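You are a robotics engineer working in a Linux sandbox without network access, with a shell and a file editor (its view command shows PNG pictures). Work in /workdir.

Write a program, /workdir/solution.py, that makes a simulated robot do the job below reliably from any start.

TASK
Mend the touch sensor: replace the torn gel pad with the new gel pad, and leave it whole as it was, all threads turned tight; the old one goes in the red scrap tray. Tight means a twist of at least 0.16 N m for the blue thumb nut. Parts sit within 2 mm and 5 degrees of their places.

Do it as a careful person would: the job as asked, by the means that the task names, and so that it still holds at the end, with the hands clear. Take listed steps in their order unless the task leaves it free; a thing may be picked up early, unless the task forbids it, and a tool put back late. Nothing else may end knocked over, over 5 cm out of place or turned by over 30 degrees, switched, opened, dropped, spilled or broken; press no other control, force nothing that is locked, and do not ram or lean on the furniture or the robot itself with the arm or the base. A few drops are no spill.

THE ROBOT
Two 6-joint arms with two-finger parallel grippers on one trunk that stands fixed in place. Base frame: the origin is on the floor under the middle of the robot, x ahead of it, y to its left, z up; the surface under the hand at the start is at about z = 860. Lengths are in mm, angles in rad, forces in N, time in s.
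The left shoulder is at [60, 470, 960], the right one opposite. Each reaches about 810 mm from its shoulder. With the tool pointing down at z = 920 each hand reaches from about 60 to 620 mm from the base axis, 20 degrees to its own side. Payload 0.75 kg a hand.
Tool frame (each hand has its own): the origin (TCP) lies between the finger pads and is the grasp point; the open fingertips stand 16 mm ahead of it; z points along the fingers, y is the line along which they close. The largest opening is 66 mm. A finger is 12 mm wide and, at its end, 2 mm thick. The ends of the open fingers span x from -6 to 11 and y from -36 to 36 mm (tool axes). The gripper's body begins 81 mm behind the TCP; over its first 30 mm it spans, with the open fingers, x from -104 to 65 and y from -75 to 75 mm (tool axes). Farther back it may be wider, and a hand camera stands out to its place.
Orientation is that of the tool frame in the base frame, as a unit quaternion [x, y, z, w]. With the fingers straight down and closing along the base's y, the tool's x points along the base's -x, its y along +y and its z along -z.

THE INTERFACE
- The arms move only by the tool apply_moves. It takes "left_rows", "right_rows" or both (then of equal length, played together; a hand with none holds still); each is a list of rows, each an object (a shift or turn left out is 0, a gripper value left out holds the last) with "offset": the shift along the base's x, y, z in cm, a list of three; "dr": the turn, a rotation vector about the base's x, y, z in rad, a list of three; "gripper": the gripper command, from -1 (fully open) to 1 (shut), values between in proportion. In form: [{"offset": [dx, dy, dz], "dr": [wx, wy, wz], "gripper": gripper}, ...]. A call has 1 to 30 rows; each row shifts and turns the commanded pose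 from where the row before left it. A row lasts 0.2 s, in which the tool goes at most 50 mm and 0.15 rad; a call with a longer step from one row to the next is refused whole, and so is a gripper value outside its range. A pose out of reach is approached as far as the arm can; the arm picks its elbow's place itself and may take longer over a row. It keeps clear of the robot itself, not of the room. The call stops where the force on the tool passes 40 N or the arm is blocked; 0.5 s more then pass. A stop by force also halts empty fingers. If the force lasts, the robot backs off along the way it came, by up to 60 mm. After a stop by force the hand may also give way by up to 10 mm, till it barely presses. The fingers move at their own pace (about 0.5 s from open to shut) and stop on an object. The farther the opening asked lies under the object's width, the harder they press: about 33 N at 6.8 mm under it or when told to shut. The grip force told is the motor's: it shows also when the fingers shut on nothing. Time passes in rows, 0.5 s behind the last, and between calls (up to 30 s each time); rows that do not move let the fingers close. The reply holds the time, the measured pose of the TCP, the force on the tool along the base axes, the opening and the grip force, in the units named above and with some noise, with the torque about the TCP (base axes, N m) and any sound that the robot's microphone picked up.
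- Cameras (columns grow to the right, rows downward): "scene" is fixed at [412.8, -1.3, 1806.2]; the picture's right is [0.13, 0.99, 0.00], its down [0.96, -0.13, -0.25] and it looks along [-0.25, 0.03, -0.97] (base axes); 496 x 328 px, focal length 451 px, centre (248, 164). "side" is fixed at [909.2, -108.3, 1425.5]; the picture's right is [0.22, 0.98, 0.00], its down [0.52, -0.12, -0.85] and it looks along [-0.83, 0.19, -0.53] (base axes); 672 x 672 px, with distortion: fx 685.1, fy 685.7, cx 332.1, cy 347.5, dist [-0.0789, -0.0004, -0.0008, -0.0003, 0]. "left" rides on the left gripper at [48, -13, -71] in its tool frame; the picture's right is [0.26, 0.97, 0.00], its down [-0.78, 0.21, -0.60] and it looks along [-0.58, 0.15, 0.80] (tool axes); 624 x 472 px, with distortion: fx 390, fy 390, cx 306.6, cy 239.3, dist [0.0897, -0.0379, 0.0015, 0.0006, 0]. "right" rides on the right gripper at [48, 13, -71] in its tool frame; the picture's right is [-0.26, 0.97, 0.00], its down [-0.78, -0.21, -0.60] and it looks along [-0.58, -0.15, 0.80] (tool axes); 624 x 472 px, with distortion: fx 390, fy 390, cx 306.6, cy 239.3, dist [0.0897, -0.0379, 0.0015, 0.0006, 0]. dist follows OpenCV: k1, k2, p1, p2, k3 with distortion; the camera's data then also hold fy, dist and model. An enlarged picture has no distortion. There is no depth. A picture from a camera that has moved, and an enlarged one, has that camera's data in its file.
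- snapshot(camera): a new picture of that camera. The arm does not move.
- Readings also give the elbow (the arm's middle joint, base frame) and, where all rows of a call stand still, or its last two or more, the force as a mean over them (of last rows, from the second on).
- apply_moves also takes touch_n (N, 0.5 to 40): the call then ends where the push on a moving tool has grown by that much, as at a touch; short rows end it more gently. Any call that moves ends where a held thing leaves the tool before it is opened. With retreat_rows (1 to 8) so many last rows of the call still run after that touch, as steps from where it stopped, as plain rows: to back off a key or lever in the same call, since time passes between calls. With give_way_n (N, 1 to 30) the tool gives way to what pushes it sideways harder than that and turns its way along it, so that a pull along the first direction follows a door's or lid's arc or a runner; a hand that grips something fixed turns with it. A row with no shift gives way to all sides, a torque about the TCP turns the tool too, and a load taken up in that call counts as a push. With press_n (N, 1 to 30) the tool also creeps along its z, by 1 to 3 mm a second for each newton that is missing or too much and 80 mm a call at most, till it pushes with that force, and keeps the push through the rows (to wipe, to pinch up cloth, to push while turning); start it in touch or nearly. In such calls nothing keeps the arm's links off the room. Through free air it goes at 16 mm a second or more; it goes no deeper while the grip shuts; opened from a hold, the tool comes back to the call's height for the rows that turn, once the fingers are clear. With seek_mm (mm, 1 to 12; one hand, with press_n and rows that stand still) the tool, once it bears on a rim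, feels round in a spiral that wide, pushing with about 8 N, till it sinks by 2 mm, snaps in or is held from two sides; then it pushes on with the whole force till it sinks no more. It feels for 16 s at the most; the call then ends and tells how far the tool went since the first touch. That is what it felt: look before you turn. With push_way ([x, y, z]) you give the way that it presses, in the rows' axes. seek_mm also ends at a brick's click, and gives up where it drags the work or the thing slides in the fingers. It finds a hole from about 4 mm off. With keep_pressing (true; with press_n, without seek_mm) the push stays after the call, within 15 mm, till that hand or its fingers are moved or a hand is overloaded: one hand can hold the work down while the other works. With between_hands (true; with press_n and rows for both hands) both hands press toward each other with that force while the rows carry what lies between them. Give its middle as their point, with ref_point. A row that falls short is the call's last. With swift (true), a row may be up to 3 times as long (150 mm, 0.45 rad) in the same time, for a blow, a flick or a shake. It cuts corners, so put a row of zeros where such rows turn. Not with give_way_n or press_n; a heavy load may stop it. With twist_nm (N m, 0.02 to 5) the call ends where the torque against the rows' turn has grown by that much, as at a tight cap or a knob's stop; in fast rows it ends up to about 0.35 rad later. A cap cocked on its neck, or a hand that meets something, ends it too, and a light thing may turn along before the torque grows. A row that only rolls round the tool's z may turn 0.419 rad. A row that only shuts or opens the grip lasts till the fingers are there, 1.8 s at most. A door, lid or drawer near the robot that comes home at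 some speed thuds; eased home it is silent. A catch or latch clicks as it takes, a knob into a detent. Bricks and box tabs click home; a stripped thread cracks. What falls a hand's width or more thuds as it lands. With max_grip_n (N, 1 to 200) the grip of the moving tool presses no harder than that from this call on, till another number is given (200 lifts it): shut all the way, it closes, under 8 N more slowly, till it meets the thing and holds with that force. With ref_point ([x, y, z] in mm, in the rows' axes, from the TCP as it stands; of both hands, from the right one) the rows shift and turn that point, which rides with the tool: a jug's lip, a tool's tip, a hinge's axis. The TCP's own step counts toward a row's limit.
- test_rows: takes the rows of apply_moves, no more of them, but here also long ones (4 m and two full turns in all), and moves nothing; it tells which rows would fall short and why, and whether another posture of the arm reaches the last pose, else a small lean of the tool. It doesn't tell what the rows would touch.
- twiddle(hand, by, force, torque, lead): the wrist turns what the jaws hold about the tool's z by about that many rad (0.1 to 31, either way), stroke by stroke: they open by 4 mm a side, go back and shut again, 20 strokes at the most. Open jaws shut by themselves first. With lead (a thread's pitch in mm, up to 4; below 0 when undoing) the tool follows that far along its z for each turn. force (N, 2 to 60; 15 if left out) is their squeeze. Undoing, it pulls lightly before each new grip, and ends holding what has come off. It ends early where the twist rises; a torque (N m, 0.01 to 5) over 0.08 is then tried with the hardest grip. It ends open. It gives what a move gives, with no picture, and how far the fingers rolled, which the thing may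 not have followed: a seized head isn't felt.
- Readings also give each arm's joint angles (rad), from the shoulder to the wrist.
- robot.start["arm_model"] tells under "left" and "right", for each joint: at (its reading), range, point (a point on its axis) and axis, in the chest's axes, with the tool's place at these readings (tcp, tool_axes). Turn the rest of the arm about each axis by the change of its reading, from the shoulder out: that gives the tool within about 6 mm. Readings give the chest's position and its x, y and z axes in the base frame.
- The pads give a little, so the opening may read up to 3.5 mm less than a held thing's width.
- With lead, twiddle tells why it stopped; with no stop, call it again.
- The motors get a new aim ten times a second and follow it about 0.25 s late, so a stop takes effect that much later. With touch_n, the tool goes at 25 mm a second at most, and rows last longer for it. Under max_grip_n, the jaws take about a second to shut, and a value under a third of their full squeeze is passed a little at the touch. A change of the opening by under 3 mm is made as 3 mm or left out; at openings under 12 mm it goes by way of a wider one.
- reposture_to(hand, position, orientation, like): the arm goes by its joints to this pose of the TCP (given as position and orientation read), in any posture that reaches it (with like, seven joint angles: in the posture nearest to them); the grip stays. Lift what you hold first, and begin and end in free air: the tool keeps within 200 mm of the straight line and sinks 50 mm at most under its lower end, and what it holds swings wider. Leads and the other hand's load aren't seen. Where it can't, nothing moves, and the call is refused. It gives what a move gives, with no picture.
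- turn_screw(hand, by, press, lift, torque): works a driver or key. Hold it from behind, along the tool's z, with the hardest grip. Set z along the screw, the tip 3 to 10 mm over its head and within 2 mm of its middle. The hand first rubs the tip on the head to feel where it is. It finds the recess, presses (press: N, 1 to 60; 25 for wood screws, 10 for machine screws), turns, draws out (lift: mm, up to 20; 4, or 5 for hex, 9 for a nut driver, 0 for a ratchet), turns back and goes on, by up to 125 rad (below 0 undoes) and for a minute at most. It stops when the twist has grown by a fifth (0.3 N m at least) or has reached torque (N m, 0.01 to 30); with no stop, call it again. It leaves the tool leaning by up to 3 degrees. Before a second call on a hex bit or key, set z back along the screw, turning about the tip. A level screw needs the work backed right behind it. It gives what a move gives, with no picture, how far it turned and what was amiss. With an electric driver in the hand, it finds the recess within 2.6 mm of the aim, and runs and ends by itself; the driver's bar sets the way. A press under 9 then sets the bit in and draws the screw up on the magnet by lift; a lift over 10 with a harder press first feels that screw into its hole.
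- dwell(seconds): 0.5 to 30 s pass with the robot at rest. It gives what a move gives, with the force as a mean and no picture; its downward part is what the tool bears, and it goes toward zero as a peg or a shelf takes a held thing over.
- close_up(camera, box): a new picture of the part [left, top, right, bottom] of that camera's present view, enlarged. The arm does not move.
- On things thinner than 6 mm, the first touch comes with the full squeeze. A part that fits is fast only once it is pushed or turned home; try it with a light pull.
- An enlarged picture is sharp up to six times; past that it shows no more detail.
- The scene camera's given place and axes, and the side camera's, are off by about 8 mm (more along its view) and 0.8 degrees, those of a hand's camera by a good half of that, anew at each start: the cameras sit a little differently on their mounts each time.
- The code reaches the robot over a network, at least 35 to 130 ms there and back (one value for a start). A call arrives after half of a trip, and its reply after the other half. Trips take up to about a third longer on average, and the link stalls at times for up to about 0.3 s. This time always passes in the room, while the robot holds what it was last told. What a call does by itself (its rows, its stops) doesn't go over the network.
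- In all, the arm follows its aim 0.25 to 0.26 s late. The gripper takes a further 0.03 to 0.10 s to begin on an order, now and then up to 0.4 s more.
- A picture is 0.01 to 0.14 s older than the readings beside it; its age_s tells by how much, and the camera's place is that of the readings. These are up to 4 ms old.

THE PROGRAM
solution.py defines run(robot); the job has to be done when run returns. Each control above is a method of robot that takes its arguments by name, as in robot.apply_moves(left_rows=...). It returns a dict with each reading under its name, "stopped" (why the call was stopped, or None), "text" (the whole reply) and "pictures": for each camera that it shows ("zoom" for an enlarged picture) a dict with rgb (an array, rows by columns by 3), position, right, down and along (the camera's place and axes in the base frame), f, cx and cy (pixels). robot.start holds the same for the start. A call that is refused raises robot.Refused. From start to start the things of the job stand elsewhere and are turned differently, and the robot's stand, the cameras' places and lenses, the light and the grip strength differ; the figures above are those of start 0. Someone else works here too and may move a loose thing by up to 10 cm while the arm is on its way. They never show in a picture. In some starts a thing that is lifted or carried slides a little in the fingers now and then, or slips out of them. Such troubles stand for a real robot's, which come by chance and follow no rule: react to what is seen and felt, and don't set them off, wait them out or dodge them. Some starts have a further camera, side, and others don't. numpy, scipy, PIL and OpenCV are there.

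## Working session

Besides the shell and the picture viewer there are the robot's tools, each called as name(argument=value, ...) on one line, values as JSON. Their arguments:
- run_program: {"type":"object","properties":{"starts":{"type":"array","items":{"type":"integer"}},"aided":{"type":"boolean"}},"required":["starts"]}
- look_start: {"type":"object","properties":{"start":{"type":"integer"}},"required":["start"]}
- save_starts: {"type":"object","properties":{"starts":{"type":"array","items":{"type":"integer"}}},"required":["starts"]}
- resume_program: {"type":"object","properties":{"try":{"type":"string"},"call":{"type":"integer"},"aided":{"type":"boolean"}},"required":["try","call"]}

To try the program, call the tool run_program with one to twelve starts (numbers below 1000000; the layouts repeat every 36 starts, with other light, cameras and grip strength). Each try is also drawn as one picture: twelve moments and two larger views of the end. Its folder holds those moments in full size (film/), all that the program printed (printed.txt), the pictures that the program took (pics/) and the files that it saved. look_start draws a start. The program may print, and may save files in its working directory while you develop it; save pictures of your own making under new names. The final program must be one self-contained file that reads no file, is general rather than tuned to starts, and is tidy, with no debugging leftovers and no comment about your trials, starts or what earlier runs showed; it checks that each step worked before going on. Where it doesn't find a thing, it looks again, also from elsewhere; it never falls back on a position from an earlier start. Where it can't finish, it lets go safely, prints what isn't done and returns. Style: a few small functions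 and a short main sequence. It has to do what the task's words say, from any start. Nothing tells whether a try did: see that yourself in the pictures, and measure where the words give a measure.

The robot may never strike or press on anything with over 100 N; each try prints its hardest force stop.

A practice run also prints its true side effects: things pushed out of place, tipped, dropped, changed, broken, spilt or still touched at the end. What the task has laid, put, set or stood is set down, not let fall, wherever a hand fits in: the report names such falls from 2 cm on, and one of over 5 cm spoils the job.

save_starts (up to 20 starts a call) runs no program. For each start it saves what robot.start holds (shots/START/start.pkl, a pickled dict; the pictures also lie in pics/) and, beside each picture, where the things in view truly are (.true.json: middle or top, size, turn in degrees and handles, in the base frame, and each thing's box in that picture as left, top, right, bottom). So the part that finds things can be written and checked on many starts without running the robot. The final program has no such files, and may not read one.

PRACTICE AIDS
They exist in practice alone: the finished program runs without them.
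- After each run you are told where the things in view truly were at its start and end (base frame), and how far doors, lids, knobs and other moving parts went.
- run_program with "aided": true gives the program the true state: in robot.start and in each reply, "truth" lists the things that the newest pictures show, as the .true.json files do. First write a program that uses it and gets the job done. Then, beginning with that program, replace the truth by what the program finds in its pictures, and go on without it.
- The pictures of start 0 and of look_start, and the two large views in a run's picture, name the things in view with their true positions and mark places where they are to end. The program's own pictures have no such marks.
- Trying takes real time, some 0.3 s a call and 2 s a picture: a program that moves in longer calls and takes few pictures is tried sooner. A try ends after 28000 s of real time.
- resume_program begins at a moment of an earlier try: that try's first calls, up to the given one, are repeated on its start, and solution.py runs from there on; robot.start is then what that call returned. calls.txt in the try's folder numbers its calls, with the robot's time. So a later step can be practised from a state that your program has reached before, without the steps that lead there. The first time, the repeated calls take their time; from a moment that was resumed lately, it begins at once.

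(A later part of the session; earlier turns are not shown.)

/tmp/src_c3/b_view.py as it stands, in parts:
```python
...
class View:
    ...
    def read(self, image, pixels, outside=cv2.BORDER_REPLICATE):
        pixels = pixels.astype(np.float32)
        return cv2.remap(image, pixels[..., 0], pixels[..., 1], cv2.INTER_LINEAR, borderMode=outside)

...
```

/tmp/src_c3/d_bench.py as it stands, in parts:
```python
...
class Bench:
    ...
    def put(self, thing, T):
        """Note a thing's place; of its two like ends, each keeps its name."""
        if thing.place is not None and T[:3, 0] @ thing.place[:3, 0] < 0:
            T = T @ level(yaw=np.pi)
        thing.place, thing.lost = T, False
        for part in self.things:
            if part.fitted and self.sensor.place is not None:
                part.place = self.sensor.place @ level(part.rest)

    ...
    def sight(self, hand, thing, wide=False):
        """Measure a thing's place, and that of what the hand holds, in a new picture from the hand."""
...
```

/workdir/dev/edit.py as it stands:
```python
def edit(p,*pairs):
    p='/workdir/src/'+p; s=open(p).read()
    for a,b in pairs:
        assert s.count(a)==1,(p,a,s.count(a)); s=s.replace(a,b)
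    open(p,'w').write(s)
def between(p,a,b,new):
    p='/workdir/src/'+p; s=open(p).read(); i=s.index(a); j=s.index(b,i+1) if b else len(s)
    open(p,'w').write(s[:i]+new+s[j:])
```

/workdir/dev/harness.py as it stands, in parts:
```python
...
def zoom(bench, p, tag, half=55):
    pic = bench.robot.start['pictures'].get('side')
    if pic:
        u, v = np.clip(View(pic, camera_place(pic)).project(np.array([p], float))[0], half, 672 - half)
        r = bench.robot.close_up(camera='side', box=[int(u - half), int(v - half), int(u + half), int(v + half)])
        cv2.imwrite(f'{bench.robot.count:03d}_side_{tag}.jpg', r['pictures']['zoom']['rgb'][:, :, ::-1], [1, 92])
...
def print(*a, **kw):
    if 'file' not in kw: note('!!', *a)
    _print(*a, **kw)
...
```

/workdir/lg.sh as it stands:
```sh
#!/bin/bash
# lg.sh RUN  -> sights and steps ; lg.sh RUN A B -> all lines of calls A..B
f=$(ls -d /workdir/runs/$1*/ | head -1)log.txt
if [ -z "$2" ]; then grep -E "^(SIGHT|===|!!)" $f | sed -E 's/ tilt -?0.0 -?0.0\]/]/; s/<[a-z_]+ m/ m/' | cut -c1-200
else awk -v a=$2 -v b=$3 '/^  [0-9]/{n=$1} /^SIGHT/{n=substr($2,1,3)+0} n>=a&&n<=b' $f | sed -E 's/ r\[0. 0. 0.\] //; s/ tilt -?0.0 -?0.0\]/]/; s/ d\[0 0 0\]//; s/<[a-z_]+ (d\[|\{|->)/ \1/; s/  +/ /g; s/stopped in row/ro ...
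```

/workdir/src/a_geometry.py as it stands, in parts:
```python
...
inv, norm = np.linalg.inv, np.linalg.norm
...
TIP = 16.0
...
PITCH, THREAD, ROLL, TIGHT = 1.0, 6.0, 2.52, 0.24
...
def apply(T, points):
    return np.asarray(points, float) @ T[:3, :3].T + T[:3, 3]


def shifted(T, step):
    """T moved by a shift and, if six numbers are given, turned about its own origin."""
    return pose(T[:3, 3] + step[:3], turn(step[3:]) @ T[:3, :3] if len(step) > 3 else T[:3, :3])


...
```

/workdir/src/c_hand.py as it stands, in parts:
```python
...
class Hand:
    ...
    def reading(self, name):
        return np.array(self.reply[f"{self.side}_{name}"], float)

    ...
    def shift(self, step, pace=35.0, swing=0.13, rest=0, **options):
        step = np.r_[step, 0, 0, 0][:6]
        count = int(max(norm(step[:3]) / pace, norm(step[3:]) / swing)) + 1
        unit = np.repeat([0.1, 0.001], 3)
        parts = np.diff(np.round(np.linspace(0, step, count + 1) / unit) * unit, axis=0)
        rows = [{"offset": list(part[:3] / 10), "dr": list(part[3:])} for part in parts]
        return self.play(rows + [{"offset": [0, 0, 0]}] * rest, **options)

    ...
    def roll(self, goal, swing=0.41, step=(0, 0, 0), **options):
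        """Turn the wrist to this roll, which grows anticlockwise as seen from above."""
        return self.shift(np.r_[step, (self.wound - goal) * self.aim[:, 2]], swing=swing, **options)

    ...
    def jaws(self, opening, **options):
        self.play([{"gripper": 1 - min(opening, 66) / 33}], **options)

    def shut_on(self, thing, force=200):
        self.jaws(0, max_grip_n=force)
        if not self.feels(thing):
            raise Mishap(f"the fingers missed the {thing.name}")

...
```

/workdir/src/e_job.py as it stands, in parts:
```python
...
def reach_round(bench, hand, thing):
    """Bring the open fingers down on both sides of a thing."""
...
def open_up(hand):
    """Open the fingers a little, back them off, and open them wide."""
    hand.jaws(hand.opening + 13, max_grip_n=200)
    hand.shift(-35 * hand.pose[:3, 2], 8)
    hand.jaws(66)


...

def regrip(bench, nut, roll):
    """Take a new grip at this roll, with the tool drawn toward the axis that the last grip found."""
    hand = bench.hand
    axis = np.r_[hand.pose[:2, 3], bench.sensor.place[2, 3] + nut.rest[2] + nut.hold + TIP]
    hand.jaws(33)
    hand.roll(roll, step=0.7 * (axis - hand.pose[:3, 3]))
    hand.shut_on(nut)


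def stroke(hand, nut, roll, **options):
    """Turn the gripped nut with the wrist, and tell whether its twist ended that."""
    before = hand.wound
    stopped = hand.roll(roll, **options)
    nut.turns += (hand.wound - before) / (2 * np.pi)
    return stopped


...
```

resume_program(try="runs/017_start0", call=348)

```text
start 0: the program ran to its end; ended at 936 s after 349 calls; force stops 0; side effects: none; picture: runs/018_start0/film.png
truly, at the start (base frame, mm): sensor body middle [323.0, 59.0, 900.0], turned -112.0 degrees; gel pad middle [405.0, 241.0, 873.0], turned -85.0 degrees; bezel middle [323.0, 59.0, 930.0], turned -112.0 degrees; blue thumb nut middle [338.0, 99.0, 940.0], turned -112.0 degrees; blue thumb nut middle [307.0, 19.0, 940.0], turned -112.0 degrees; torn gel pad middle [323.0, 59.0, 923.0], turned -112.0 degrees; red scrap tray top [298.0, -195.0, 864.0], turned -63.0 degrees; scrap tray middle [298.0, -195.0, 873.0], turned -63.0 degrees; ink pad middle [540.0, 240.0, 866.0], turned -94.0 degrees; kitchen scale tare button middle [507.0, -142.0, 879.0], slid to -0.0 (shut 0.0, open 2.0); rubber stamp middle [540.0, 100.0, 899.0], turned -82.0 degrees; stapler arm middle [551.0, 430.0, 901.0], turned to -0.0 degrees (shut 0.0, open 9.0); stapler middle [550.0, 430.0, 876.0], turned -15.0 degrees; kitchen scale middle [595.0, -90.0, 869.0], turned -92.0 degrees; mug middle [700.0, 280.0, 907.0], turned 110.0 degrees; pen pot middle [695.0, 110.0, 909.0], turned -90.0 degrees
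truly, at the end (base frame, mm): sensor body middle [329.0, 70.0, 900.0], turned -119.0 degrees; gel pad middle [329.0, 70.0, 923.0], turned -120.0 degrees; bezel middle [330.0, 71.0, 930.0], turned -120.0 degrees; blue thumb nut middle [350.0, 107.0, 940.0], turned -128.0 degrees; blue thumb nut middle [308.0, 32.0, 941.0], turned -75.0 degrees; torn gel pad middle [296.0, -197.0, 877.0], turned 148.0 degrees; red scrap tray top [298.0, -195.0, 864.0], turned -63.0 degrees; spray head middle [493.0, -686.0, 988.0], turned -90.0 degrees; stapler arm middle [551.0, 430.0, 901.0], turned to -0.0 degrees (shut 0.0, open 9.0); spray bottle middle [493.0, -700.0, 959.0], turned -90.0 degrees; scrap tray middle [298.0, -195.0, 873.0], turned -63.0 degrees; stapler middle [550.0, 430.0, 876.0], turned -15.0 degrees
truly, parts that move: kitchen scale tare button slides from 0 (shut) to 2 (open) mm: -0 at the start, -0 to -0 on the way, -0 at the end; stapler arm turns from 0 (shut) to 9 (open) degrees: -0 at the start, -0 to -0 on the way, -0 at the end; top drawer cabinet drawer slides from 0 (shut) to 395 (open) mm: 0 at the start, 0 to 0 on the way, 0 at the end
Trouble: the left hand stopped in row 6 (left hand): the held thing left the tool; the commanded pose is now the measured one
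Trouble: the nut is not tight yet
Trouble: the nut is not tight yet
The sensor is mended.
PROBE 0.02:-0.18 0.06:-0.20 0.09:-0.23 0.13:-0.20 0.17:-0.24 0.20:-0.28 0.24:-0.33 0.28:-0.37 0.31:-0.36 0.36:-0.40 0.40:-0.39 0.45:-0.33 0.49:-0.34 0.53:-0.34 0.60:-0.06 0.63:-0.14 sensor turned 0.1
PROBE 0.02:0.01 0.07:-0.03 0.11:-0.06 0.15:-0.02 0.19:-0.06 0.23:-0.03 0.28:0.01 0.31:-0.01 0.35:-0.08 0.39:-0.04 0.43:-0.07 0.47:-0.14 0.50:-0.19 0.53:-0.15 0.58:-0.22 0.62:-0.23 sensor turned 0.1
PROBE -0.08:0.06 -0.15:0.05 -0.23:0.07 -0.31:0.11 -0.39:0.12 -0.47:0.11 -0.54:0.23 -0.62:0.26 -0.70:0.21 -0.78:0.22 -0.85:0.22 -0.93:0.26 -1.01:0.24 -1.09:0.23 -1.17:0.26 -1.26:0.25 -1.33:0.29 -1.41:0.27 -1.49:0.25 -1.57:0.27 -1.65:0.27 -1.73:0.28 -1.81:0.29 -1.89:0.28 -1.97:0.31 -2.05:0.29 sensor turned 0.1
```

```bash
cd /workdir; ./lg.sh 018 362 560 175 | grep -v "glide<\|move<\|roll<travel\|jaws<open_up\|jaws<reach" | cut -c1-200
```

```text
 362 t500 l reach_round<take d[0. 0. 2.] -> p[331.3 192.3 3.7] z[1.7 3.5] q0.25 f[ 0.9 -0.2 1.3] tz0.01 w35.0 g0.0 
 363 t501 l jaws<shut_on<lift{'max_grip_n': 200} -> p[331.3 192.4 3.6] z[1.7 3.5] q0.25 f[-0.3 0.2 0.5] tz-0.04 w20.0 g32.7 
 364 t503 l lift<take d[ 0. 0. 35.] -> p[330.2 194.8 27.7] z[0.8 4.7] q0.24 f[-0.3 -0.4 -3.4] tz-0.02 w20.0 g32.3 
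SIGHT 367_sensor look_over<offer<start_nut m [0.99, 0.85] [321.3 62.4 -1.7 yaw 66.4] moved [-3.6 1.1 -1.7] skew [-3.8 0.3 0. ] grip [-2. -0.2 21.1] tilt [1.2 0.8]
SIGHT 369_sensor offer<start_nut<run_down m [1.0, 0.71] [320.5 63.3 -1.3 yaw 66.0] moved [-0.8 1. 0.4] skew [-4. 0.6 0. ] grip [-1.8 -0.2 20.8] tilt [1.1 0.8]
 370 t509 l offer<start_nut d[0. 0. 0.] r[ 0. 0. -0.5] -> p[336.2 102.2 112.6] z[0.8 5.1] q0.55 f[-3.2 4.1 -1.5] tz0.01 w20.0 g33.2 
SIGHT 375_sensor offer<start_nut<run_down m [1.0, 0.73] [320.4 63.8 -1.2 yaw 65.8] moved [-0.1 0.4 0.1] skew [-3.9 0.7 0. ] grip [-1.7 -0.2 20.8] tilt [0.9 0.7]
 376 t514 l offer<start_nut d[0. 0. 0.] r[ 0. 0. -0.2] -> p[337.3 102.3 99.3] z[0.9 5. ] q0.54 f[ 1.1 -1.8 1.5] tz0.04 w20.0 g33.6 
 380 t517 l touch_down<start_nut d[ 0. 0. -21.3]{'touch_n': 5} -> p[337.5 102.9 82.6] z[1.2 4.5] q0.54 f[-1. 0.7 -6. ] tz-0.01 w20.0 g33.3 row 4 the force on the tool changed 
 381 t521 l roll<stroke d[ 0. 0. -5.] r[ 8.4 11. -193.8] -> p[341. 100.7 82.1] z[3.4 2.2] q-2.84 f[ 6.3 -9.2 6.5] tz0.02 w19.8 g33.0 
 382 t522 l jaws<shut_on<comes_off{'max_grip_n': 2} -> p[340.3 101.5 81. ] z[3.4 2.5] q-2.85 f[ 2.1 -5.2 2.9] tz-0.04 w20.8 g2.9 
 383 t525 l comes_off<start_nut d[ 0. 0. 25.] -> p[336. 104.3 94.7] z[2. 4.] q-2.85 f[-0.6 0.5 -2.5] tz-0.04 w15.8 g0.1 row 9 the held thing left the tool; the commanded pose 
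 385 t528 l open_up<comes_off d[ 0.8 -1.2 35. ] -> p[336.6 103.8 123.2] z[1.7 4.6] q-2.85 f[-0.6 1.3 -3.3] tz-0.02 w28.8 g0.0 
SIGHT 390_sensor look_over<reach_round<run_down m [0.91] [324.2 60.4 -1.8 yaw 66.9] moved [ 3.8 -3.4 -0.7] skew [-3.4 -0.6 0. ]
SIGHT 393_sensor reach_round<run_down<attempt m [0.86] [321.9 62.6 -1.7 yaw 66.7] moved [-2.3 2.2 0.1] skew [-4. -0.6 0. ]
 399 t540 l reach_round<run_down d[0. 0. 2.] -> p[338.8 102.6 82.7] z[1. 3.9] q0.55 f[-1.2 1.4 0.4] tz-0.02 w34.8 g0.0 
 400 t541 l jaws<regrip -> p[338.7 102.6 82.6] z[0.9 3.9] q0.55 f[-0.5 1.4 0. ] tz0.02 w34.8 g0.0 
 401 t543 l roll<regrip d[0.1 0. 0.1] r[ -4.6 -4.9 112.6] -> p[337.5 101.2 75.1] z[1.1 2.7] q2.51 f[ 4.7 -5.6 0.9] tz0.04 w34.8 g0.1 
 402 t544 l jaws<shut_on<regrip{'max_grip_n': 200} -> p[338. 102.5 75.3] z[0.9 2.8] q2.51 f[ 0. 0.4 -2.1] tz0.00 w20.0 g32.8 
 403 t547 l roll<stroke d[0. 0. 0.] r[ 12.1 12.7 -287.9] {'twist_nm': 0.08} -> p[337.6 104.5 75.7] z[2.5 3.8] q-2.49 f[ 2.1 -2. 2.7] tz0.03 w19.8 g33.1 
 404 t548 l jaws<regrip -> p[336.8 103.3 75.8] z[2.3 3.3] q-2.50 f[ 1.8 -1.7 -0.9] tz0.03 w32.8 g0.0 
 405 t551 l roll<regrip d[0.6 0.8 4.3] r[-12. -12.7 287.2] -> p[338. 102. 81.1] z[0.7 2.7] q2.49 f[ 2.9 -5.6 0.6] tz-0.01 w32.8 g0.0 
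 406 t552 l jaws<shut_on<regrip{'max_grip_n': 200} -> p[336.7 101.6 81.2] z[0.8 2.9] q2.50 f[ 1.7 -2.7 0.6] tz-0.01 w20.2 g33.0 
 407 t556 l roll<stroke d[0. 0. 0.] r[ 11.7 12.9 -287. ] {'twist_nm': 0.08} -> p[342.6 103.5 81.1] z[2.8 3.3] q-2.49 f[ 6. -7.5 1.7] tz0.09 w19.8 g33.5 
 408 t557 l jaws<regrip -> p[340.1 103.3 80. ] z[2.5 3.3] q-2.50 f[ 3.9 -4.2 0.8] tz0.00 w32.8 g0.0 
 409 t560 l roll<regrip d[1.8 0.1 0.8] r[-11.9 -13. 287.1] -> p[339.8 102.1 79.7] z[0.7 2.9] q2.50 f[ 3. -4.3 0. ] tz-0.01 w32.8 g0.1 
 410 t561 l jaws<shut_on<regrip{'max_grip_n': 200} -> p[338.7 99.3 80.6] z[1.1 2.3] q2.50 f[ 4.8 -9.7 -0.2] tz0.01 w18.5 g33.3 
 411 t564 l roll<stroke d[0. 0. 0.] r[ 11.9 12.8 -286.9] {'twist_nm': 0.08} -> p[337.9 105.2 85.7] z[0.6 5. ] q0.33 f[ 2.1 -4.1 1.5] tz0.00 w0.0 g25.8 row 6 the held thing lef
!! Trouble: the left hand row 6 the held thing left the tool; the commanded pose is now the measured one
 414 t567 l open_up<recover d[ 1.4 -1.2 35. ] -> p[337.3 103.7 115.2] z[0.1 5.5] q0.33 f[-0.6 0.2 -2. ] tz-0.01 w13.0 g0.0 
SIGHT 419_sensor look_over<reach_round<run_down m [0.91] [332.0 64.1 -2.1 yaw 60.4] moved [10.1 1.5 -0.3] skew [-3.5 -0.5 0. ]
SIGHT 422_sensor reach_round<run_down<attempt m [0.82] [329.5 66.8 -1.4 yaw 60.4] moved [-2.5 2.7 0.7] skew [-4.1 -0.7 0. ]
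SIGHT 424_sensor reach_round<run_down<attempt m [0.85] [329.1 66.9 -1.6 yaw 60.3] moved [-0.4 0.1 -0.2] skew [-4.3 -0.5 0. ]
 430 t581 l reach_round<run_down d[0. 0. 2.] -> p[350.7 104.8 82.3] z[2.7 3.1] q0.43 f[ 0. 1.8 -1.5] tz-0.01 w34.8 g0.0 
 431 t581 l jaws<regrip -> p[350.7 104.8 82.3] z[2.7 3.1] q0.43 f[-0.6 2.1 -0.7] tz-0.02 w34.8 g0.0 
 432 t583 l roll<regrip d[ 0. 0. -0.7] r[ -5.8 -6.4 119.7] -> p[350.1 105.9 83.3] z[2.6 5. ] q2.53 f[-3.6 4. -1.1] tz0.02 w34.8 g0.0 
 433 t584 l jaws<shut_on<regrip{'max_grip_n': 200} -> p[350.7 106.4 83.3] z[2.7 5.2] q2.53 f[-3.2 5. -0.1] tz-0.01 w20.0 g33.1 
 434 t589 l roll<stroke d[0. 0. 0.] r[ 14.1 15.5 -288.8] {'twist_nm': 0.08} -> p[349.2 105.6 82.3] z[1.2 4.8] q-2.52 f[-3. 2.9 -0.3] tz0.04 w20.0 g33.5 
 435 t590 l jaws<regrip -> p[348.8 105.7 83.5] z[1.2 4.9] q-2.53 f[-1.9 1.9 -0.6] tz-0.02 w33.0 g0.2 
 436 t593 l roll<regrip d[ 0.3 -0.1 -2.1] r[-14.2 -15.7 288.5] -> p[350.2 106.2 79.7] z[2.7 5.1] q2.52 f[-2. 3.3 -1. ] tz-0.01 w33.0 g0.1 
 437 t594 l jaws<shut_on<regrip{'max_grip_n': 200} -> p[350.5 106.2 79.7] z[2.7 5.1] q2.53 f[-2.1 2.9 -0.3] tz-0.03 w21.2 g33.1 
 438 t598 l roll<stroke d[0. 0. 0.] r[ 14. 15.4 -288.4] {'twist_nm': 0.08} -> p[349.8 105.5 78.6] z[1. 4.8] q-2.52 f[-1.4 1.8 -0.6] tz0.03 w21.2 g33.9 
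 439 t599 l jaws<regrip -> p[349.9 105.5 78.7] z[1. 4.8] q-2.53 f[-1.1 1.9 -0.6] tz0.02 w33.2 g0.1 
 440 t602 l roll<regrip d[-0.1 0. 0.7] r[-14. -15.4 288.4] -> p[348.8 104.5 80.8] z[2.6 5. ] q2.52 f[-3.3 5.3 -1. ] tz-0.01 w33.2 g0.1 
 441 t603 l jaws<shut_on<regrip{'max_grip_n': 200} -> p[350.3 104.7 81.2] z[2.7 5. ] q2.53 f[-0.8 1.2 0.2] tz0.02 w20.2 g32.8 
 442 t607 l roll<stroke d[0. 0. 0.] r[ 14.1 15.4 -288.7] {'twist_nm': 0.08} -> p[351.2 105.8 80.4] z[1.4 4.5] q-2.52 f[-1.9 3.4 0.5] tz0.03 w19.8 g32.8 
 443 t608 l jaws<regrip -> p[350.7 106.4 80.9] z[1. 4.8] q-2.53 f[-2.9 4.3 -0.7] tz-0.01 w32.8 g0.1 
 444 t611 l roll<regrip d[ 0.3 -0.4 -1.4] r[-14. -15.1 288.8] -> p[351.1 106.5 79.5] z[2.6 5.2] q2.52 f[-3.1 3.8 -1. ] tz-0.02 w32.8 g0.2 
 445 t612 l jaws<shut_on<regrip{'max_grip_n': 200} -> p[350.2 106.1 79.7] z[2.5 5.1] q2.53 f[-2.1 2.8 0. ] tz-0.02 w21.0 g32.7 
 446 t616 l roll<stroke d[0. 0. 0.] r[ 14.1 15.1 -288.5] {'twist_nm': 0.08} -> p[350. 105.8 78.7] z[1.1 4.7] q-2.52 f[-3.2 5. 0.6] tz0.04 w21.0 g32.9 
 447 t617 l jaws<regrip -> p[350.9 105.9 79.9] z[1.3 4.8] q-2.52 f[-3.8 5.8 -1.6] tz0.02 w33.0 g0.1 
 448 t620 l roll<regrip d[-0.6 -0.1 -1.3] r[-14.2 -15.3 288. ] -> p[348.1 104.8 78.7] z[2.8 5.2] q2.52 f[-4.4 3.9 -1.1] tz-0.03 w33.0 g0.1 
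 449 t621 l jaws<shut_on<regrip{'max_grip_n': 200} -> p[349.3 105.3 78.9] z[2.7 5.1] q2.52 f[-3.7 4.2 0.6] tz0.01 w20.8 g33.3 
 450 t624 l roll<stroke d[0. 0. 0.] r[ 14.3 15.6 -288.3] {'twist_nm': 0.08} -> p[352.6 106.1 77.8] z[1.3 4.7] q-2.52 f[-2.5 3.7 -0.6] tz-0.01 w20.0 g33.3 
 451 t626 l jaws<regrip -> p[350.9 105.1 78.7] z[1.3 4.9] q-2.53 f[-0.3 -1.2 0.8] tz0.00 w33.0 g0.1 
 452 t629 l roll<regrip d[ 1.2 0.7 -0.9] r[-14.1 -15.5 288.4] -> p[349.4 104.3 78.8] z[2.6 5. ] q2.52 f[-2.4 1.8 -0.9] tz0.00 w33.0 g0.0 
 453 t630 l jaws<shut_on<regrip{'max_grip_n': 200} -> p[350.5 104.7 78.7] z[2.6 4.9] q2.52 f[-1.9 2.4 -0.4] tz-0.03 w20.5 g33.1 
 454 t633 l roll<stroke d[0. 0. 0.] r[ 13.9 15.4 -287.9] {'twist_nm': 0.08} -> p[354. 109.3 77.4] z[1.8 3.3] q-0.71 f[-0.8 0.1 3.2] tz-0.13 w19.8 g33.1 row 10 the torque grew 
 456 t635 l open_up<run_down d[ 0.7 -0.1 35. ] -> p[354.5 109. 102.7] z[1.4 4. ] q-0.69 f[ 0. 0.3 -3.2] tz-0.03 w32.8 g0.0 
=== STEP 10 run the first nut down (call 457)
SIGHT 462_sensor look_over<reach_round<run_down m [0.67, 0.65] [334.5 65.5 -1.3 yaw 59.2] moved [ 5.4 -1.3 0.2] skew [-3.6 -1. -0. ]
SIGHT 465_sensor reach_round<run_down<attempt m [0.61] [336.5 65.3 -1.1 yaw 59.7] moved [ 2. -0.2 0.3] skew [-3.3 -1. -0. ]
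 472 t650 l reach_round<run_down d[0. 0. 2.] -> p[314.1 28.4 81.7] z[3.5 3.6] q0.56 f[-1.7 2.8 -0.4] tz0.00 w34.8 g0.1 
 473 t651 l jaws<regrip -> p[314.2 28.4 81.7] z[3.5 3.6] q0.56 f[-2.5 3.1 0. ] tz-0.03 w34.8 g0.1 
 474 t652 l roll<regrip d[-0.1 0. 1.2] r[ -5. -5.1 112.2] -> p[314.9 29.9 82. ] z[1.5 4.8] q2.50 f[-1.8 6.2 -2. ] tz-0.02 w34.8 g0.0 
 475 t653 l jaws<shut_on<regrip{'max_grip_n': 200} -> p[313.9 29.7 82.1] z[1.1 4.6] q2.51 f[-4.8 5.3 0.6] tz0.00 w20.5 g33.2 
 476 t657 l roll<stroke d[0. 0. 0.] r[ 12.8 13.2 -287.4] {'twist_nm': 0.08} -> p[313.2 29.7 80.7] z[0.9 3.2] q-2.51 f[-3.9 4.5 -0.2] tz-0.04 w19.8 g33.0 
 477 t658 l jaws<regrip -> p[315. 31.2 80.8] z[0.8 3.2] q-2.52 f[-2.8 5.4 -0.8] tz0.01 w32.8 g0.0 
 478 t661 l roll<regrip d[-1.3 -1. 1.2] r[-12.9 -13.2 288.2] -> p[313.6 28.6 84.2] z[1.5 4.7] q2.52 f[-3.3 4.9 -1.3] tz0.02 w32.8 g0.0 
 479 t662 l jaws<shut_on<regrip{'max_grip_n': 200} -> p[314. 28.6 84.1] z[1.5 4.7] q2.52 f[-3.9 5.4 -0.1] tz0.00 w21.2 g33.8 
 480 t665 l roll<stroke d[0. 0. 0.] r[ 12.8 13.3 -288.2] {'twist_nm': 0.08} -> p[313.2 29.5 82.4] z[0.9 3.2] q-2.51 f[-3.5 5.4 -0.8] tz0.04 w20.8 g32.7 
 481 t666 l jaws<regrip -> p[313.9 29.3 83.4] z[0.9 3.1] q-2.52 f[-2.2 5.4 -0.7] tz0.00 w32.8 g0.1 
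 482 t670 l roll<regrip d[-0.5 0.1 -1.1] r[-12.9 -13.5 288.4] -> p[313.2 29.3 82.8] z[1.2 4.9] q2.52 f[-3.4 6.4 -2.3] tz-0.04 w32.8 g0.0 
 483 t670 l jaws<shut_on<regrip{'max_grip_n': 200} -> p[313.7 29.1 83.1] z[1.2 4.9] q2.53 f[-3.3 5.6 -0.8] tz-0.07 w21.2 g32.4 
 484 t675 l roll<stroke d[0. 0. 0.] r[ 12.8 13.6 -288.5] {'twist_nm': 0.08} -> p[313.2 29.4 81.8] z[0.9 3.4] q-2.52 f[-4. 7. -0.5] tz0.02 w21.0 g32.9 
 485 t676 l jaws<regrip -> p[313.6 28.8 82.7] z[0.8 3.4] q-2.52 f[-1.1 1.8 0.5] tz0.03 w33.0 g0.0 
 486 t679 l roll<regrip d[-0.3 0.4 -1.2] r[-12.7 -13.5 288.1] -> p[313.2 30. 81.8] z[1.3 4.8] q2.52 f[-3.3 5.4 -1.8] tz-0.03 w33.0 g0.0 
 487 t680 l jaws<shut_on<regrip{'max_grip_n': 200} -> p[313.4 29.9 81.8] z[1.1 4.8] q2.52 f[-4. 5.5 -0.4] tz-0.03 w20.0 g33.4 
 488 t686 l roll<stroke d[0. 0. 0.] r[ 12.6 13.7 -288.2] {'twist_nm': 0.08} -> p[312.4 29.2 80.5] z[1.7 2.7] q-1.75 f[ 1.4 -1. 2.1] tz-0.06 w19.8 g33.0 row 12 the torque grew 
 490 t688 l open_up<run_down d[ 0.4 -0.1 35. ] -> p[312.6 29.2 110.9] z[1.6 3.1] q-1.74 f[-1.8 3.6 -3.1] tz-0.03 w32.8 g0.1 
=== STEP 11 tighten the second nut (call 491)
SIGHT 496_sensor look_over<reach_round<tighten m [0.86] [333.4 66.5 -2.0 yaw 59.2] moved [-3.1 1.2 -0.9] skew [-3.6 -0.6 0. ]
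SIGHT 499_sensor reach_round<tighten<attempt m [0.73] [331.6 69.3 -3.1 yaw 58.6] moved [-1.8 2.9 -1.1] skew [-3.2 -0.3 0. ]
 506 t703 l reach_round<tighten d[0. 0. 2.] -> p[353.7 106.6 73.7] z[2. 4.8] q0.41 f[0.4 0. 0.5] tz-0.05 w34.8 g0.1 
 507 t704 l jaws<shut_on<tighten{'max_grip_n': 200} -> p[353.4 106.3 73.8] z[2.1 4.9] q0.42 f[ 0.2 0.7 -0.2] tz-0.02 w21.2 g32.5 
 508 t711 l roll<tighten d[0. 0. 0.] r[ 2.9 3.2 -68.1] {'twist_nm': 0.24} -> p[353.5 106.2 73.6] z[2.9 4.1] q-0.36 f[-2.5 0.2 -0.7] tz-0.15 w19.8 g32.8 row 22 the torque grew 
 510 t714 l open_up<tighten d[-0.4 -1.1 35. ] -> p[353.9 106. 98.6] z[2.4 5.1] q-0.34 f[ 0.1 0.1 -2.7] tz0.00 w32.8 g0.0 
=== STEP 12 tighten the first nut (call 511)
SIGHT 516_sensor look_over<reach_round<tighten m [0.89] [333.4 66.6 -1.9 yaw 59.3] moved [ 1.8 -2.7 1.2] skew [-3.7 -0.4 0. ]
SIGHT 519_sensor reach_round<tighten<attempt m [0.75] [335.4 66.8 -1.8 yaw 59.1] moved [2. 0.2 0.2] skew [-3.3 -0.1 0. ]
 525 t727 l reach_round<tighten d[0. 0. 2.] -> p[313.6 30.6 76.8] z[3.6 2.6] q0.56 f[-1.4 2.4 -1. ] tz-0.03 w34.8 g0.0 
 526 t728 l jaws<shut_on<tighten{'max_grip_n': 200} -> p[312.6 30.1 77. ] z[3.6 2.7] q0.56 f[-2.5 2.9 0.6] tz0.01 w19.8 g33.1 
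 527 t735 l roll<tighten d[0. 0. 0.] r[ 3.5 2.6 -67.8] {'twist_nm': 0.24} -> p[312.8 30.3 76. ] z[2.8 1.7] q-0.62 f[-2.6 3.3 1.3] tz0.12 w19.8 g33.1 
 528 t741 l roll<tighten d[0. 0. 0.] r[ 3.5 2.6 -67.8] {'twist_nm': 0.24} -> p[313.1 30.4 75.7] z[1.4 1.8] q-1.80 f[-1.8 3.7 0.5] tz0.13 w19.8 g33.1 
 529 t746 l roll<tighten d[0. 0. 0.] r[ 2.1 1.5 -40.7] {'twist_nm': 0.24} -> p[313.3 30.2 75.6] z[1. 2.8] q-2.51 f[-1.9 1.2 0. ] tz0.19 w19.8 g33.1 
!! Trouble: the nut is not tight yet
 532 t749 l open_up<recover d[ 1.2 -0.9 35. ] -> p[314.1 29.5 109.9] z[0.8 3.1] q-2.54 f[-4.1 7. -2.7] tz0.05 w32.8 g0.1 
SIGHT 539_sensor look_over<reach_round<tighten m [0.89] [333.5 67.3 -2.6 yaw 59.0] moved [-1.9 0.5 -0.8] skew [-3.5 -0.3 0. ]
SIGHT 542_sensor reach_round<tighten<attempt m [0.76] [335.4 67.3 -1.9 yaw 58.7] moved [ 2. -0. 0.7] skew [-3.2 0. 0. ]
 550 t766 l reach_round<tighten d[0. 0. 2.] -> p[312.4 30.7 74.9] z[4. 2.6] q0.57 f[-1.4 1.8 0.2] tz-0.03 w34.8 g0.0 
 551 t767 l jaws<shut_on<tighten{'max_grip_n': 200} -> p[312. 30.5 74.9] z[3.9 2.6] q0.57 f[-3.1 4.1 -0.3] tz0.01 w20.2 g32.8 
 552 t774 l roll<tighten d[0. 0. 0.] r[ 3.4 2.4 -68. ] {'twist_nm': 0.24} -> p[312.8 31.2 74.5] z[2.9 1.7] q-0.60 f[-1.3 0.5 2. ] tz0.20 w20.0 g32.8 
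 553 t781 l roll<tighten d[0. 0. 0.] r[ 3.4 2.4 -68. ] {'twist_nm': 0.24} -> p[313.6 31. 74.1] z[1.1 2. ] q-1.80 f[-2.5 3.2 0.2] tz0.29 w20.0 g33.1 
 554 t785 l roll<tighten d[0. 0. 0.] r[ 2.1 1.4 -40.7] {'twist_nm': 0.24} -> p[313.6 30.6 74. ] z[0.7 2.8] q-2.50 f[-0.3 -0.4 -0.5] tz0.31 w20.0 g33.4 
!! Trouble: the nut is not tight yet
 557 t789 l open_up<recover d[ 1.3 -0.9 35. ] -> p[313.8 30.6 107.6] z[0.5 3.2] q-2.54 f[-3.6 5. -2.1] tz0.00 w33.0 g0.0 
```

```bash
cd /workdir; ./lg.sh 018 560 600 175 | grep -E "roll<tighten|SIGHT|===|!!" | cut -c1-170; grep -l twiddle runs/*/calls.txt; grep -n twiddle dev/*.py | cut -c1-200; ls runs/018_start0/film | head -20
```

```text
SIGHT 564_sensor look_over<reach_round<tighten m [0.87] [333.1 67.7 -2.4 yaw 58.6] moved [-2.3 0.4 -0.6] skew [-3.6 -0.3 0. ]
SIGHT 567_sensor reach_round<tighten<attempt m [0.75] [335.1 67.6 -1.9 yaw 58.3] moved [ 2. -0. 0.6] skew [-3.2 -0. 0. ]
 575 t806 l roll<tighten d[0. 0. 0.] r[ 3.6 2.5 -68. ] {'twist_nm': 0.24} -> p[312.2 30.6 76.8] z[4.2 2.5] q0.55 f[-0.8 1.9 2.1] tz-0.05 w21.0 g32.7 row 3 the torque grew
=== STEP 13 put the sensor back (call 578)
!! The sensor is mended.
=== END (call 578)
SIGHT 582_sensor look_over<reach_round<probe m [0.87] [332.6 67.3 -2.8 yaw 58.5] moved [-2.5 -0.3 -0.9] skew [-3.7 -0.3 0. ]
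SIGHT 585_sensor reach_round<probe<EXTRA m [0.78] [330.3 70.2 -2.0 yaw 58.0] moved [-2.3 2.9 0.8] skew [-4.1 -0.2 0. ]
runs/009_start0/calls.txt
dev/e6.py:12:            L.reply=robot.twiddle(hand='left',by=-6.3,force=20,torque=0.5,lead=-1.0); state(L,'tw'); note(extra(L.reply)); side(robot,apply(S,[x,0,80]),'tw',40)
00_353s.png
01_404s.png
02_441s.png
03_491s.png
04_547s.png
05_577s.png
06_640s.png
07_675s.png
08_749s.png
09_831s.png
10_875s.png
11_936s.png
```

View /workdir/runs/018_start0/film.png

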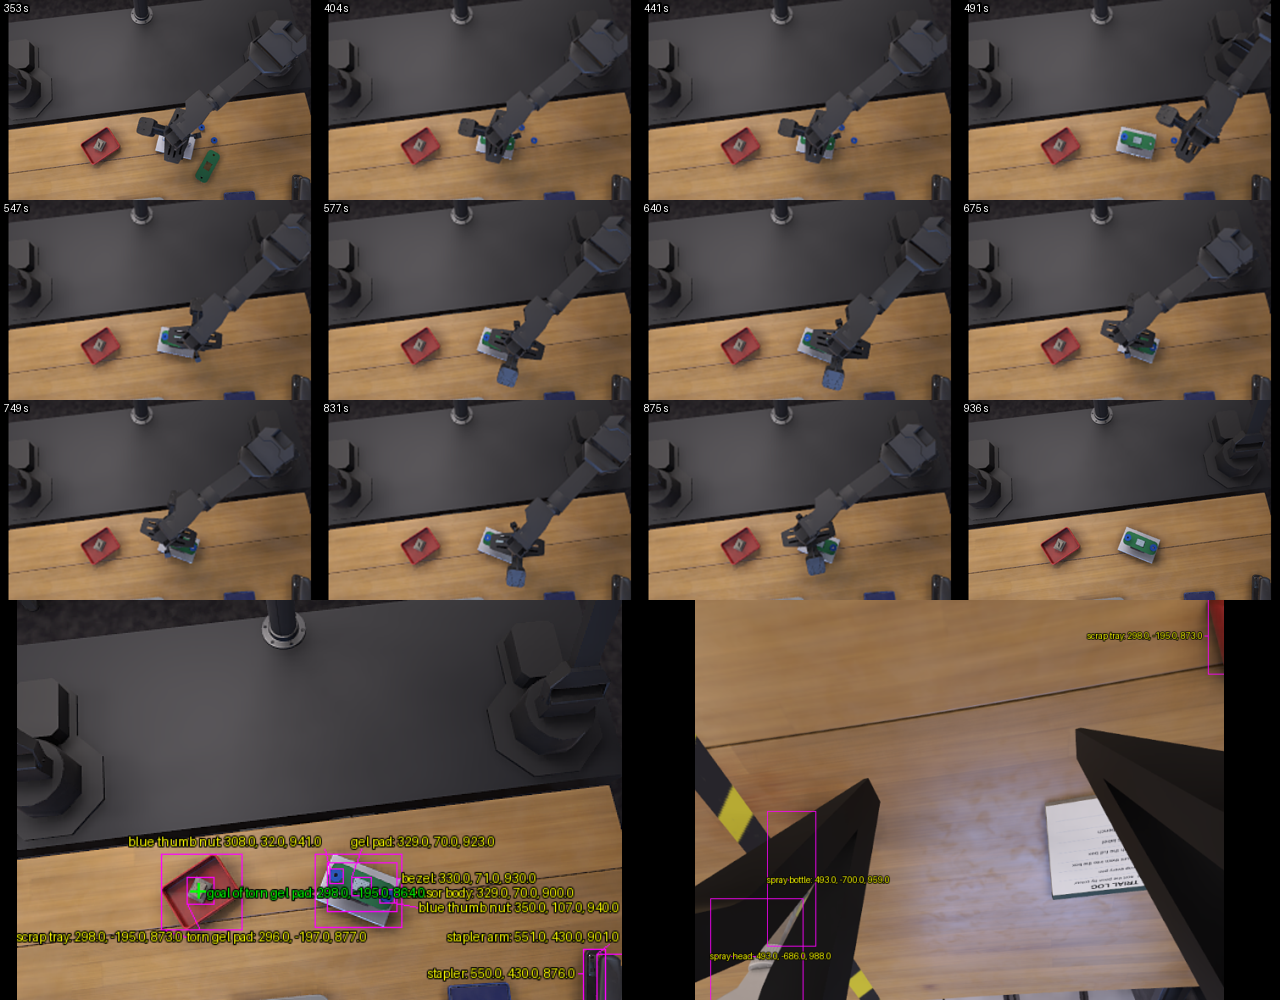

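```bash
cd /workdir; python3 - <<'E'
exec(open('dev/edit.py').read())
between('e_job.py','def regrip','def stroke','''def regrip(bench, nut, roll):
    """Take a new grip at this roll, centred on the nut by sight."""
    hand = bench.hand
    hand.jaws(35)
    hand.roll(roll)
    for _ in range(4):
        bench.sight(hand, nut)
        miss = nut.place[:3, 3] - apply(hand.pose, [0.7, 0, nut.hold + TIP])
        if norm(miss * [1, 1, 0.6]) < 2:
            break
        hand.shift(0.8 * miss)
    hand.shut_on(nut)


''')
edit('d_bench.py',('''        if thing.place is not None and T[:3, 0] @ thing.place[:3, 0] < 0:
''','''        if thing.fitted:
            thing, T = self.sensor, shifted(self.sensor.place, (T - thing.place)[:3, 3])
        if thing.place is not None and T[:3, 0] @ thing.place[:3, 0] < 0:
'''),('''"""Note a thing's place; of its two like ends, each keeps its name."""''','''"""Note a thing's place; the sensor and its parts move as one, and each of two like ends keeps its name."""'''))
E
cat > dev/x_even.py <<'E'
def tr(bench, nut):
    t = bench.robot.truth or []; n = [x for x in t if x['name'] == 'blue thumb nut']; s = [x for x in t if x['name'] == 'sensor body']; z = [x for x in t if x['name'] == 'bezel']
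    n = min(n, key=lambda x: norm(np.array(x['centre'][:2]) - nut.place[:2, 3])) if n else None
    return f"z{n['centre'][2]:.0f} yaw{(n['yaw'] - s[0]['yaw'] + 180) % 360 - 180:.0f} bez{z[0]['centre'][2] if z else 0:.0f}/{z[0]['tilt'] if z else ''} s{s[0]['centre'][:2]}" if n and s else '?'
def visit(bench, k, strokes, span=2 * ROLL, parts=3, limit=0.33):
    hand, nut = bench.hand, bench.nuts[k]; reach_round(bench, hand, nut)
    for _ in range(strokes):
        regrip(bench, nut, ROLL); hand.robot.snapshot(camera='left'); o = f"nut{k} turns {nut.turns:.2f} {tr(bench, nut)} tz"
        for j in range(parts):
            stroke(hand, nut, ROLL - span * (j + 1) / parts, swing=0.2, rest=2); tz = hand.reading('wrist_torque')[2]; o += f" {tz:.2f}"
            if tz > limit: break
        hand.robot.snapshot(camera='left'); print(o, f'-> {nut.turns:.2f}', tr(bench, nut))
    open_up(hand)
def EXTRA(bench):
    visit(bench, 0, 4, parts=1); visit(bench, 1, 4, parts=1)
    for r in range(3):
        for k in (0, 1): visit(bench, k, 1, np.pi, 4)
    zoom(bench, apply(bench.sensor.place, [0, 0, 70]), 'mid', 45)
    for r in range(3):
        for k in (0, 1): visit(bench, k, 1, np.pi / 2, 6)
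    zoom(bench, apply(bench.sensor.place, [0, 0, 70]), 'end', 45)
plan = lambda bench: []
E
./build.sh '("017_start0",10)' None dev/x_even.py; ./lg.sh 017 339 348 150; ./lg.sh 017 375 389 150 | grep -v glide
```

```text
1101 solution.py
SIGHT 339_sensor offer<start_nut<attempt m [1.0, 0.76] [324.9 61.2 0.0 yaw 66.2] moved [-0.2 -0. 0.1] skew [-3.6 0.9 0.1] grip [ 1.3 0.3 19.5] tilt [-
 340 t472 l offer<start_nut d[0. 0. 0.] r[-1.3 -0.6 -0.4] -> p[308.4 19.4 97.1] z[ 3.7 -0.3] q0.68 f[ 4.3 -9. 0.7] tz0.01 w21.2 g32.9 
 341 t473 l glide<offer d[ 0.2 1.5 -5. ] -> p[308.8 20.6 92.2] z[ 3.7 -0.3] q0.68 f[ 3.4 -8.5 0.9] tz-0.01 w21.2 g32.8 
 342 t473 l glide<offer d[-0.1 0.6 -4. ] -> p[309.1 21.6 89.9] z[ 3.7 -0.3] q0.68 f[ 3.3 -8.8 -0.4] tz0.00 w21.2 g33.1 
 343 t474 l glide<offer d[-0.3 -0.1 -2.9] -> p[308.7 22. 88. ] z[ 3.7 -0.3] q0.68 f[ 2.4 -6. 0.4] tz0.03 w21.2 g33.3 
 344 t476 l touch_down<start_nut d[ 0. 0. -22.5]{'touch_n': 5} -> p[309.1 20.8 80.7] z[ 4. -1.] q0.68 f[ 1.3 -4.6 5. ] tz0.05 w21.2 g33.0 row 6 the fo
 345 t480 l roll<stroke d[ 0. 0. -5.] r[ 11.6 -9.6 -203.5] -> p[308.2 21.8 79.3] z[ 1.3 -1.8] q-2.90 f[-1.9 3.9 -1.8] tz0.01 w21.0 g33.1 
 346 t481 l jaws<shut_on<comes_off{'max_grip_n': 2} -> p[308.2 21.8 79.3] z[ 1.4 -1.7] q-2.90 f[-2.2 4.5 -0.9] tz0.01 w21.8 g4.3 
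 347 t484 l comes_off<start_nut d[ 0. 0. 25.] -> p[308.2 22.9 95.8] z[ 0.9 -0.8] q-2.90 f[-0.7 2.4 -1.1] tz-0.03 w0.0 g6.2 row 9 the held thing left t
 348 t485 l jaws<comes_off<start_nut{'max_grip_n': 200} -> p[308.6 23.1 95.8] z[ 0.9 -0.8] q-2.90 f[ 2. -2.9 1.5] tz0.01 w35.0 g0.2 
=== STEP 9 put the second nut on (call 348)
SIGHT 375_sensor offer<start_nut<attempt m [0.99, 0.67] [319.9 63.8 0.6 yaw 65.6] moved [-0.3 0.3 0.7] skew [-3.9 0.8 0. ] grip [-0.8 0.1 20.1] tilt [
 376 t513 l offer<start_nut d[0. 0. 0.] r[-0.2 -0.1 -0.2] -> p[336.8 103.2 100.4] z[5.4 2.1] q0.56 f[ 0. -1. 1.3] tz0.01 w19.8 g33.1 
 385 t520 l touch_down<start_nut d[ 0. 0. -19.3]{'touch_n': 5} -> p[337.4 102.3 82.1] z[5.6 1.6] q0.56 f[-0.1 0.5 -5.6] tz-0.01 w19.8 g32.9 row 4 the 
 386 t524 l roll<stroke d[ 0. 0. -5.] r[ 24.1 0.8 -195.9] -> p[338.9 101.2 81.2] z[ 7.7 -0.4] q-2.86 f[ 4.2 -4.9 6.9] tz0.05 w19.8 g33.3 
 387 t526 l jaws<shut_on<comes_off{'max_grip_n': 2} -> p[338.8 101.4 81.1] z[ 7.5 -0.5] q-2.87 f[ 2.5 -3.3 4.1] tz0.01 w20.5 g4.9 
 388 t529 l comes_off<start_nut d[ 0. 0. 25.] -> p[336. 103.1 93.9] z[6.6 0.8] q-2.88 f[ 0.6 0.7 -1.9] tz0.00 w10.8 g0.0 row 9 the held thing left the
 389 t530 l jaws<comes_off<start_nut{'max_grip_n': 200} -> p[336.2 102.7 93.6] z[6.6 0.6] q-2.88 f[ 1.6 -2.6 1.6] tz0.03 w34.8 g0.0 
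=== STEP 10 run the first nut down (call 389)
```

resume_program(try="runs/017_start0", call=389, aided=true)

```text
start 0: the program ran to its end; ended at 1016 s after 520 calls; force stops 0; side effects: none; picture: runs/019_start0/film.png
truly, at the start (base frame, mm): sensor body middle [323.0, 59.0, 900.0], turned -112.0 degrees; gel pad middle [405.0, 241.0, 873.0], turned -85.0 degrees; bezel middle [323.0, 59.0, 930.0], turned -112.0 degrees; blue thumb nut middle [338.0, 99.0, 940.0], turned -112.0 degrees; blue thumb nut middle [307.0, 19.0, 940.0], turned -112.0 degrees; torn gel pad middle [323.0, 59.0, 923.0], turned -112.0 degrees; red scrap tray top [298.0, -195.0, 864.0], turned -63.0 degrees; scrap tray middle [298.0, -195.0, 873.0], turned -63.0 degrees; ink pad middle [540.0, 240.0, 866.0], turned -94.0 degrees; kitchen scale tare button middle [507.0, -142.0, 879.0], slid to -0.0 (shut 0.0, open 2.0); rubber stamp middle [540.0, 100.0, 899.0], turned -82.0 degrees; stapler arm middle [551.0, 430.0, 901.0], turned to -0.0 degrees (shut 0.0, open 9.0); stapler middle [550.0, 430.0, 876.0], turned -15.0 degrees; kitchen scale middle [595.0, -90.0, 869.0], turned -92.0 degrees; mug middle [700.0, 280.0, 907.0], turned 110.0 degrees; pen pot middle [695.0, 110.0, 909.0], turned -90.0 degrees
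truly, at the end (base frame, mm): sensor body middle [289.0, 114.0, 900.0], turned -111.0 degrees; gel pad middle [289.0, 115.0, 923.0], turned -111.0 degrees; bezel middle [289.0, 115.0, 930.0], turned -110.0 degrees; blue thumb nut middle [304.0, 155.0, 940.0], turned -146.0 degrees; blue thumb nut middle [273.0, 74.0, 940.0], turned -107.0 degrees; torn gel pad middle [296.0, -197.0, 877.0], turned 148.0 degrees; red scrap tray top [298.0, -195.0, 864.0], turned -63.0 degrees; spray head middle [493.0, -686.0, 988.0], turned -90.0 degrees; stapler arm middle [551.0, 430.0, 901.0], turned to -0.0 degrees (shut 0.0, open 9.0); spray bottle middle [493.0, -700.0, 959.0], turned -90.0 degrees; scrap tray middle [298.0, -195.0, 873.0], turned -63.0 degrees; stapler middle [550.0, 430.0, 876.0], turned -15.0 degrees; ink pad middle [540.0, 240.0, 866.0], turned -94.0 degrees
truly, parts that move: kitchen scale tare button slides from 0 (shut) to 2 (open) mm: -0 at the start, -0 to -0 on the way, -0 at the end; stapler arm turns from 0 (shut) to 9 (open) degrees: -0 at the start, -0 to -0 on the way, -0 at the end
The sensor is mended.
nut0 turns 5.43 z946 yaw143 bez930/0 s[319.0, 62.0] tz 0.07 -> 4.63 z945 yaw-157 bez930/0 s[318.0, 64.0]
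nut0 turns 4.63 z945 yaw-156 bez930/0 s[318.0, 64.0] tz 0.02 -> 3.83 z944 yaw-78 bez930/0 s[317.0, 65.0]
nut0 turns 3.83 z944 yaw-78 bez930/0 s[317.0, 65.0] tz 0.04 -> 3.03 z943 yaw-17 bez930/0 s[316.0, 67.0]
nut0 turns 3.03 z943 yaw-16 bez930/0 s[315.0, 67.0] tz 0.04 -> 2.24 z942 yaw70 bez930/0 s[315.0, 68.0]
nut1 turns 5.45 z946 yaw141 bez930/0 s[315.0, 68.0] tz 0.03 -> 4.66 z945 yaw-145 bez930/0 s[316.0, 71.0]
nut1 turns 4.66 z945 yaw-144 bez930/0 s[316.0, 71.0] tz 0.02 -> 3.86 z944 yaw-68 bez930/0 s[317.0, 73.0]
nut1 turns 3.86 z944 yaw-69 bez930/0 s[316.0, 74.0] tz 0.04 -> 3.07 z943 yaw-7 bez930/0 s[315.0, 77.0]
nut1 turns 3.07 z943 yaw-7 bez930/0 s[315.0, 77.0] tz -0.02 -> 2.27 z942 yaw78 bez930/0 s[316.0, 79.0]
nut0 turns 2.24 z942 yaw71 bez930/0 s[316.0, 79.0] tz 0.02 0.02 0.07 0.07 -> 1.74 z942 yaw-106 bez930/0 s[314.0, 80.0]
nut1 turns 2.27 z943 yaw78 bez930/0 s[313.0, 81.0] tz 0.02 0.02 0.00 0.07 -> 1.78 z942 yaw-103 bez930/0 s[312.0, 83.0]
nut0 turns 1.74 z942 yaw-104 bez930/0 s[312.0, 83.0] tz 0.00 0.00 0.02 0.03 -> 1.24 z941 yaw88 bez930/0 s[309.0, 84.0]
nut1 turns 1.78 z942 yaw-103 bez930/0 s[309.0, 84.0] tz -0.02 0.02 0.02 0.02 -> 1.28 z942 yaw74 bez930/0 s[307.0, 86.0]
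nut0 turns 1.24 z942 yaw88 bez930/0 s[307.0, 86.0] tz 0.03 0.02 0.02 0.03 -> 0.74 z941 yaw-90 bez930/0 s[305.0, 88.0]
nut1 turns 1.28 z941 yaw74 bez930/0 s[304.0, 88.0] tz 0.06 0.03 0.05 0.03 -> 0.78 z941 yaw-111 bez930/0 s[301.0, 92.0]
nut0 turns 0.74 z941 yaw-93 bez930/0 s[300.0, 92.0] tz 0.03 -0.01 0.02 0.03 0.05 0.03 -> 0.49 z941 yaw178 bez930/0 s[298.0, 94.0]
nut1 turns 0.78 z941 yaw-112 bez930/0 s[298.0, 95.0] tz -0.01 -0.01 0.01 0.02 0.05 0.02 -> 0.53 z941 yaw155 bez930/0 s[296.0, 96.0]
nut0 turns 0.49 z941 yaw177 bez930/0 s[295.0, 96.0] tz 0.05 0.02 -0.01 0.00 -0.01 0.01 -> 0.24 z941 yaw88 bez930/0 s[293.0, 98.0]
nut1 turns 0.53 z941 yaw154 bez930/0 s[293.0, 98.0] tz -0.01 0.00 0.00 0.03 0.03 0.05 -> 0.29 z940 yaw59 bez930/0 s[290.0, 100.0]
nut0 turns 0.24 z940 yaw90 bez930/0 s[295.0, 109.0] tz 0.04 0.01 0.01 0.00 0.03 0.04 -> -0.00 z941 yaw3 bez930/0 s[291.0, 112.0]
nut1 turns 0.29 z940 yaw58 bez930/0 s[291.0, 112.0] tz -0.01 -0.01 0.04 0.08 0.07 0.08 -> 0.04 z941 yaw-35 bez930/1 s[289.0, 114.0]
```

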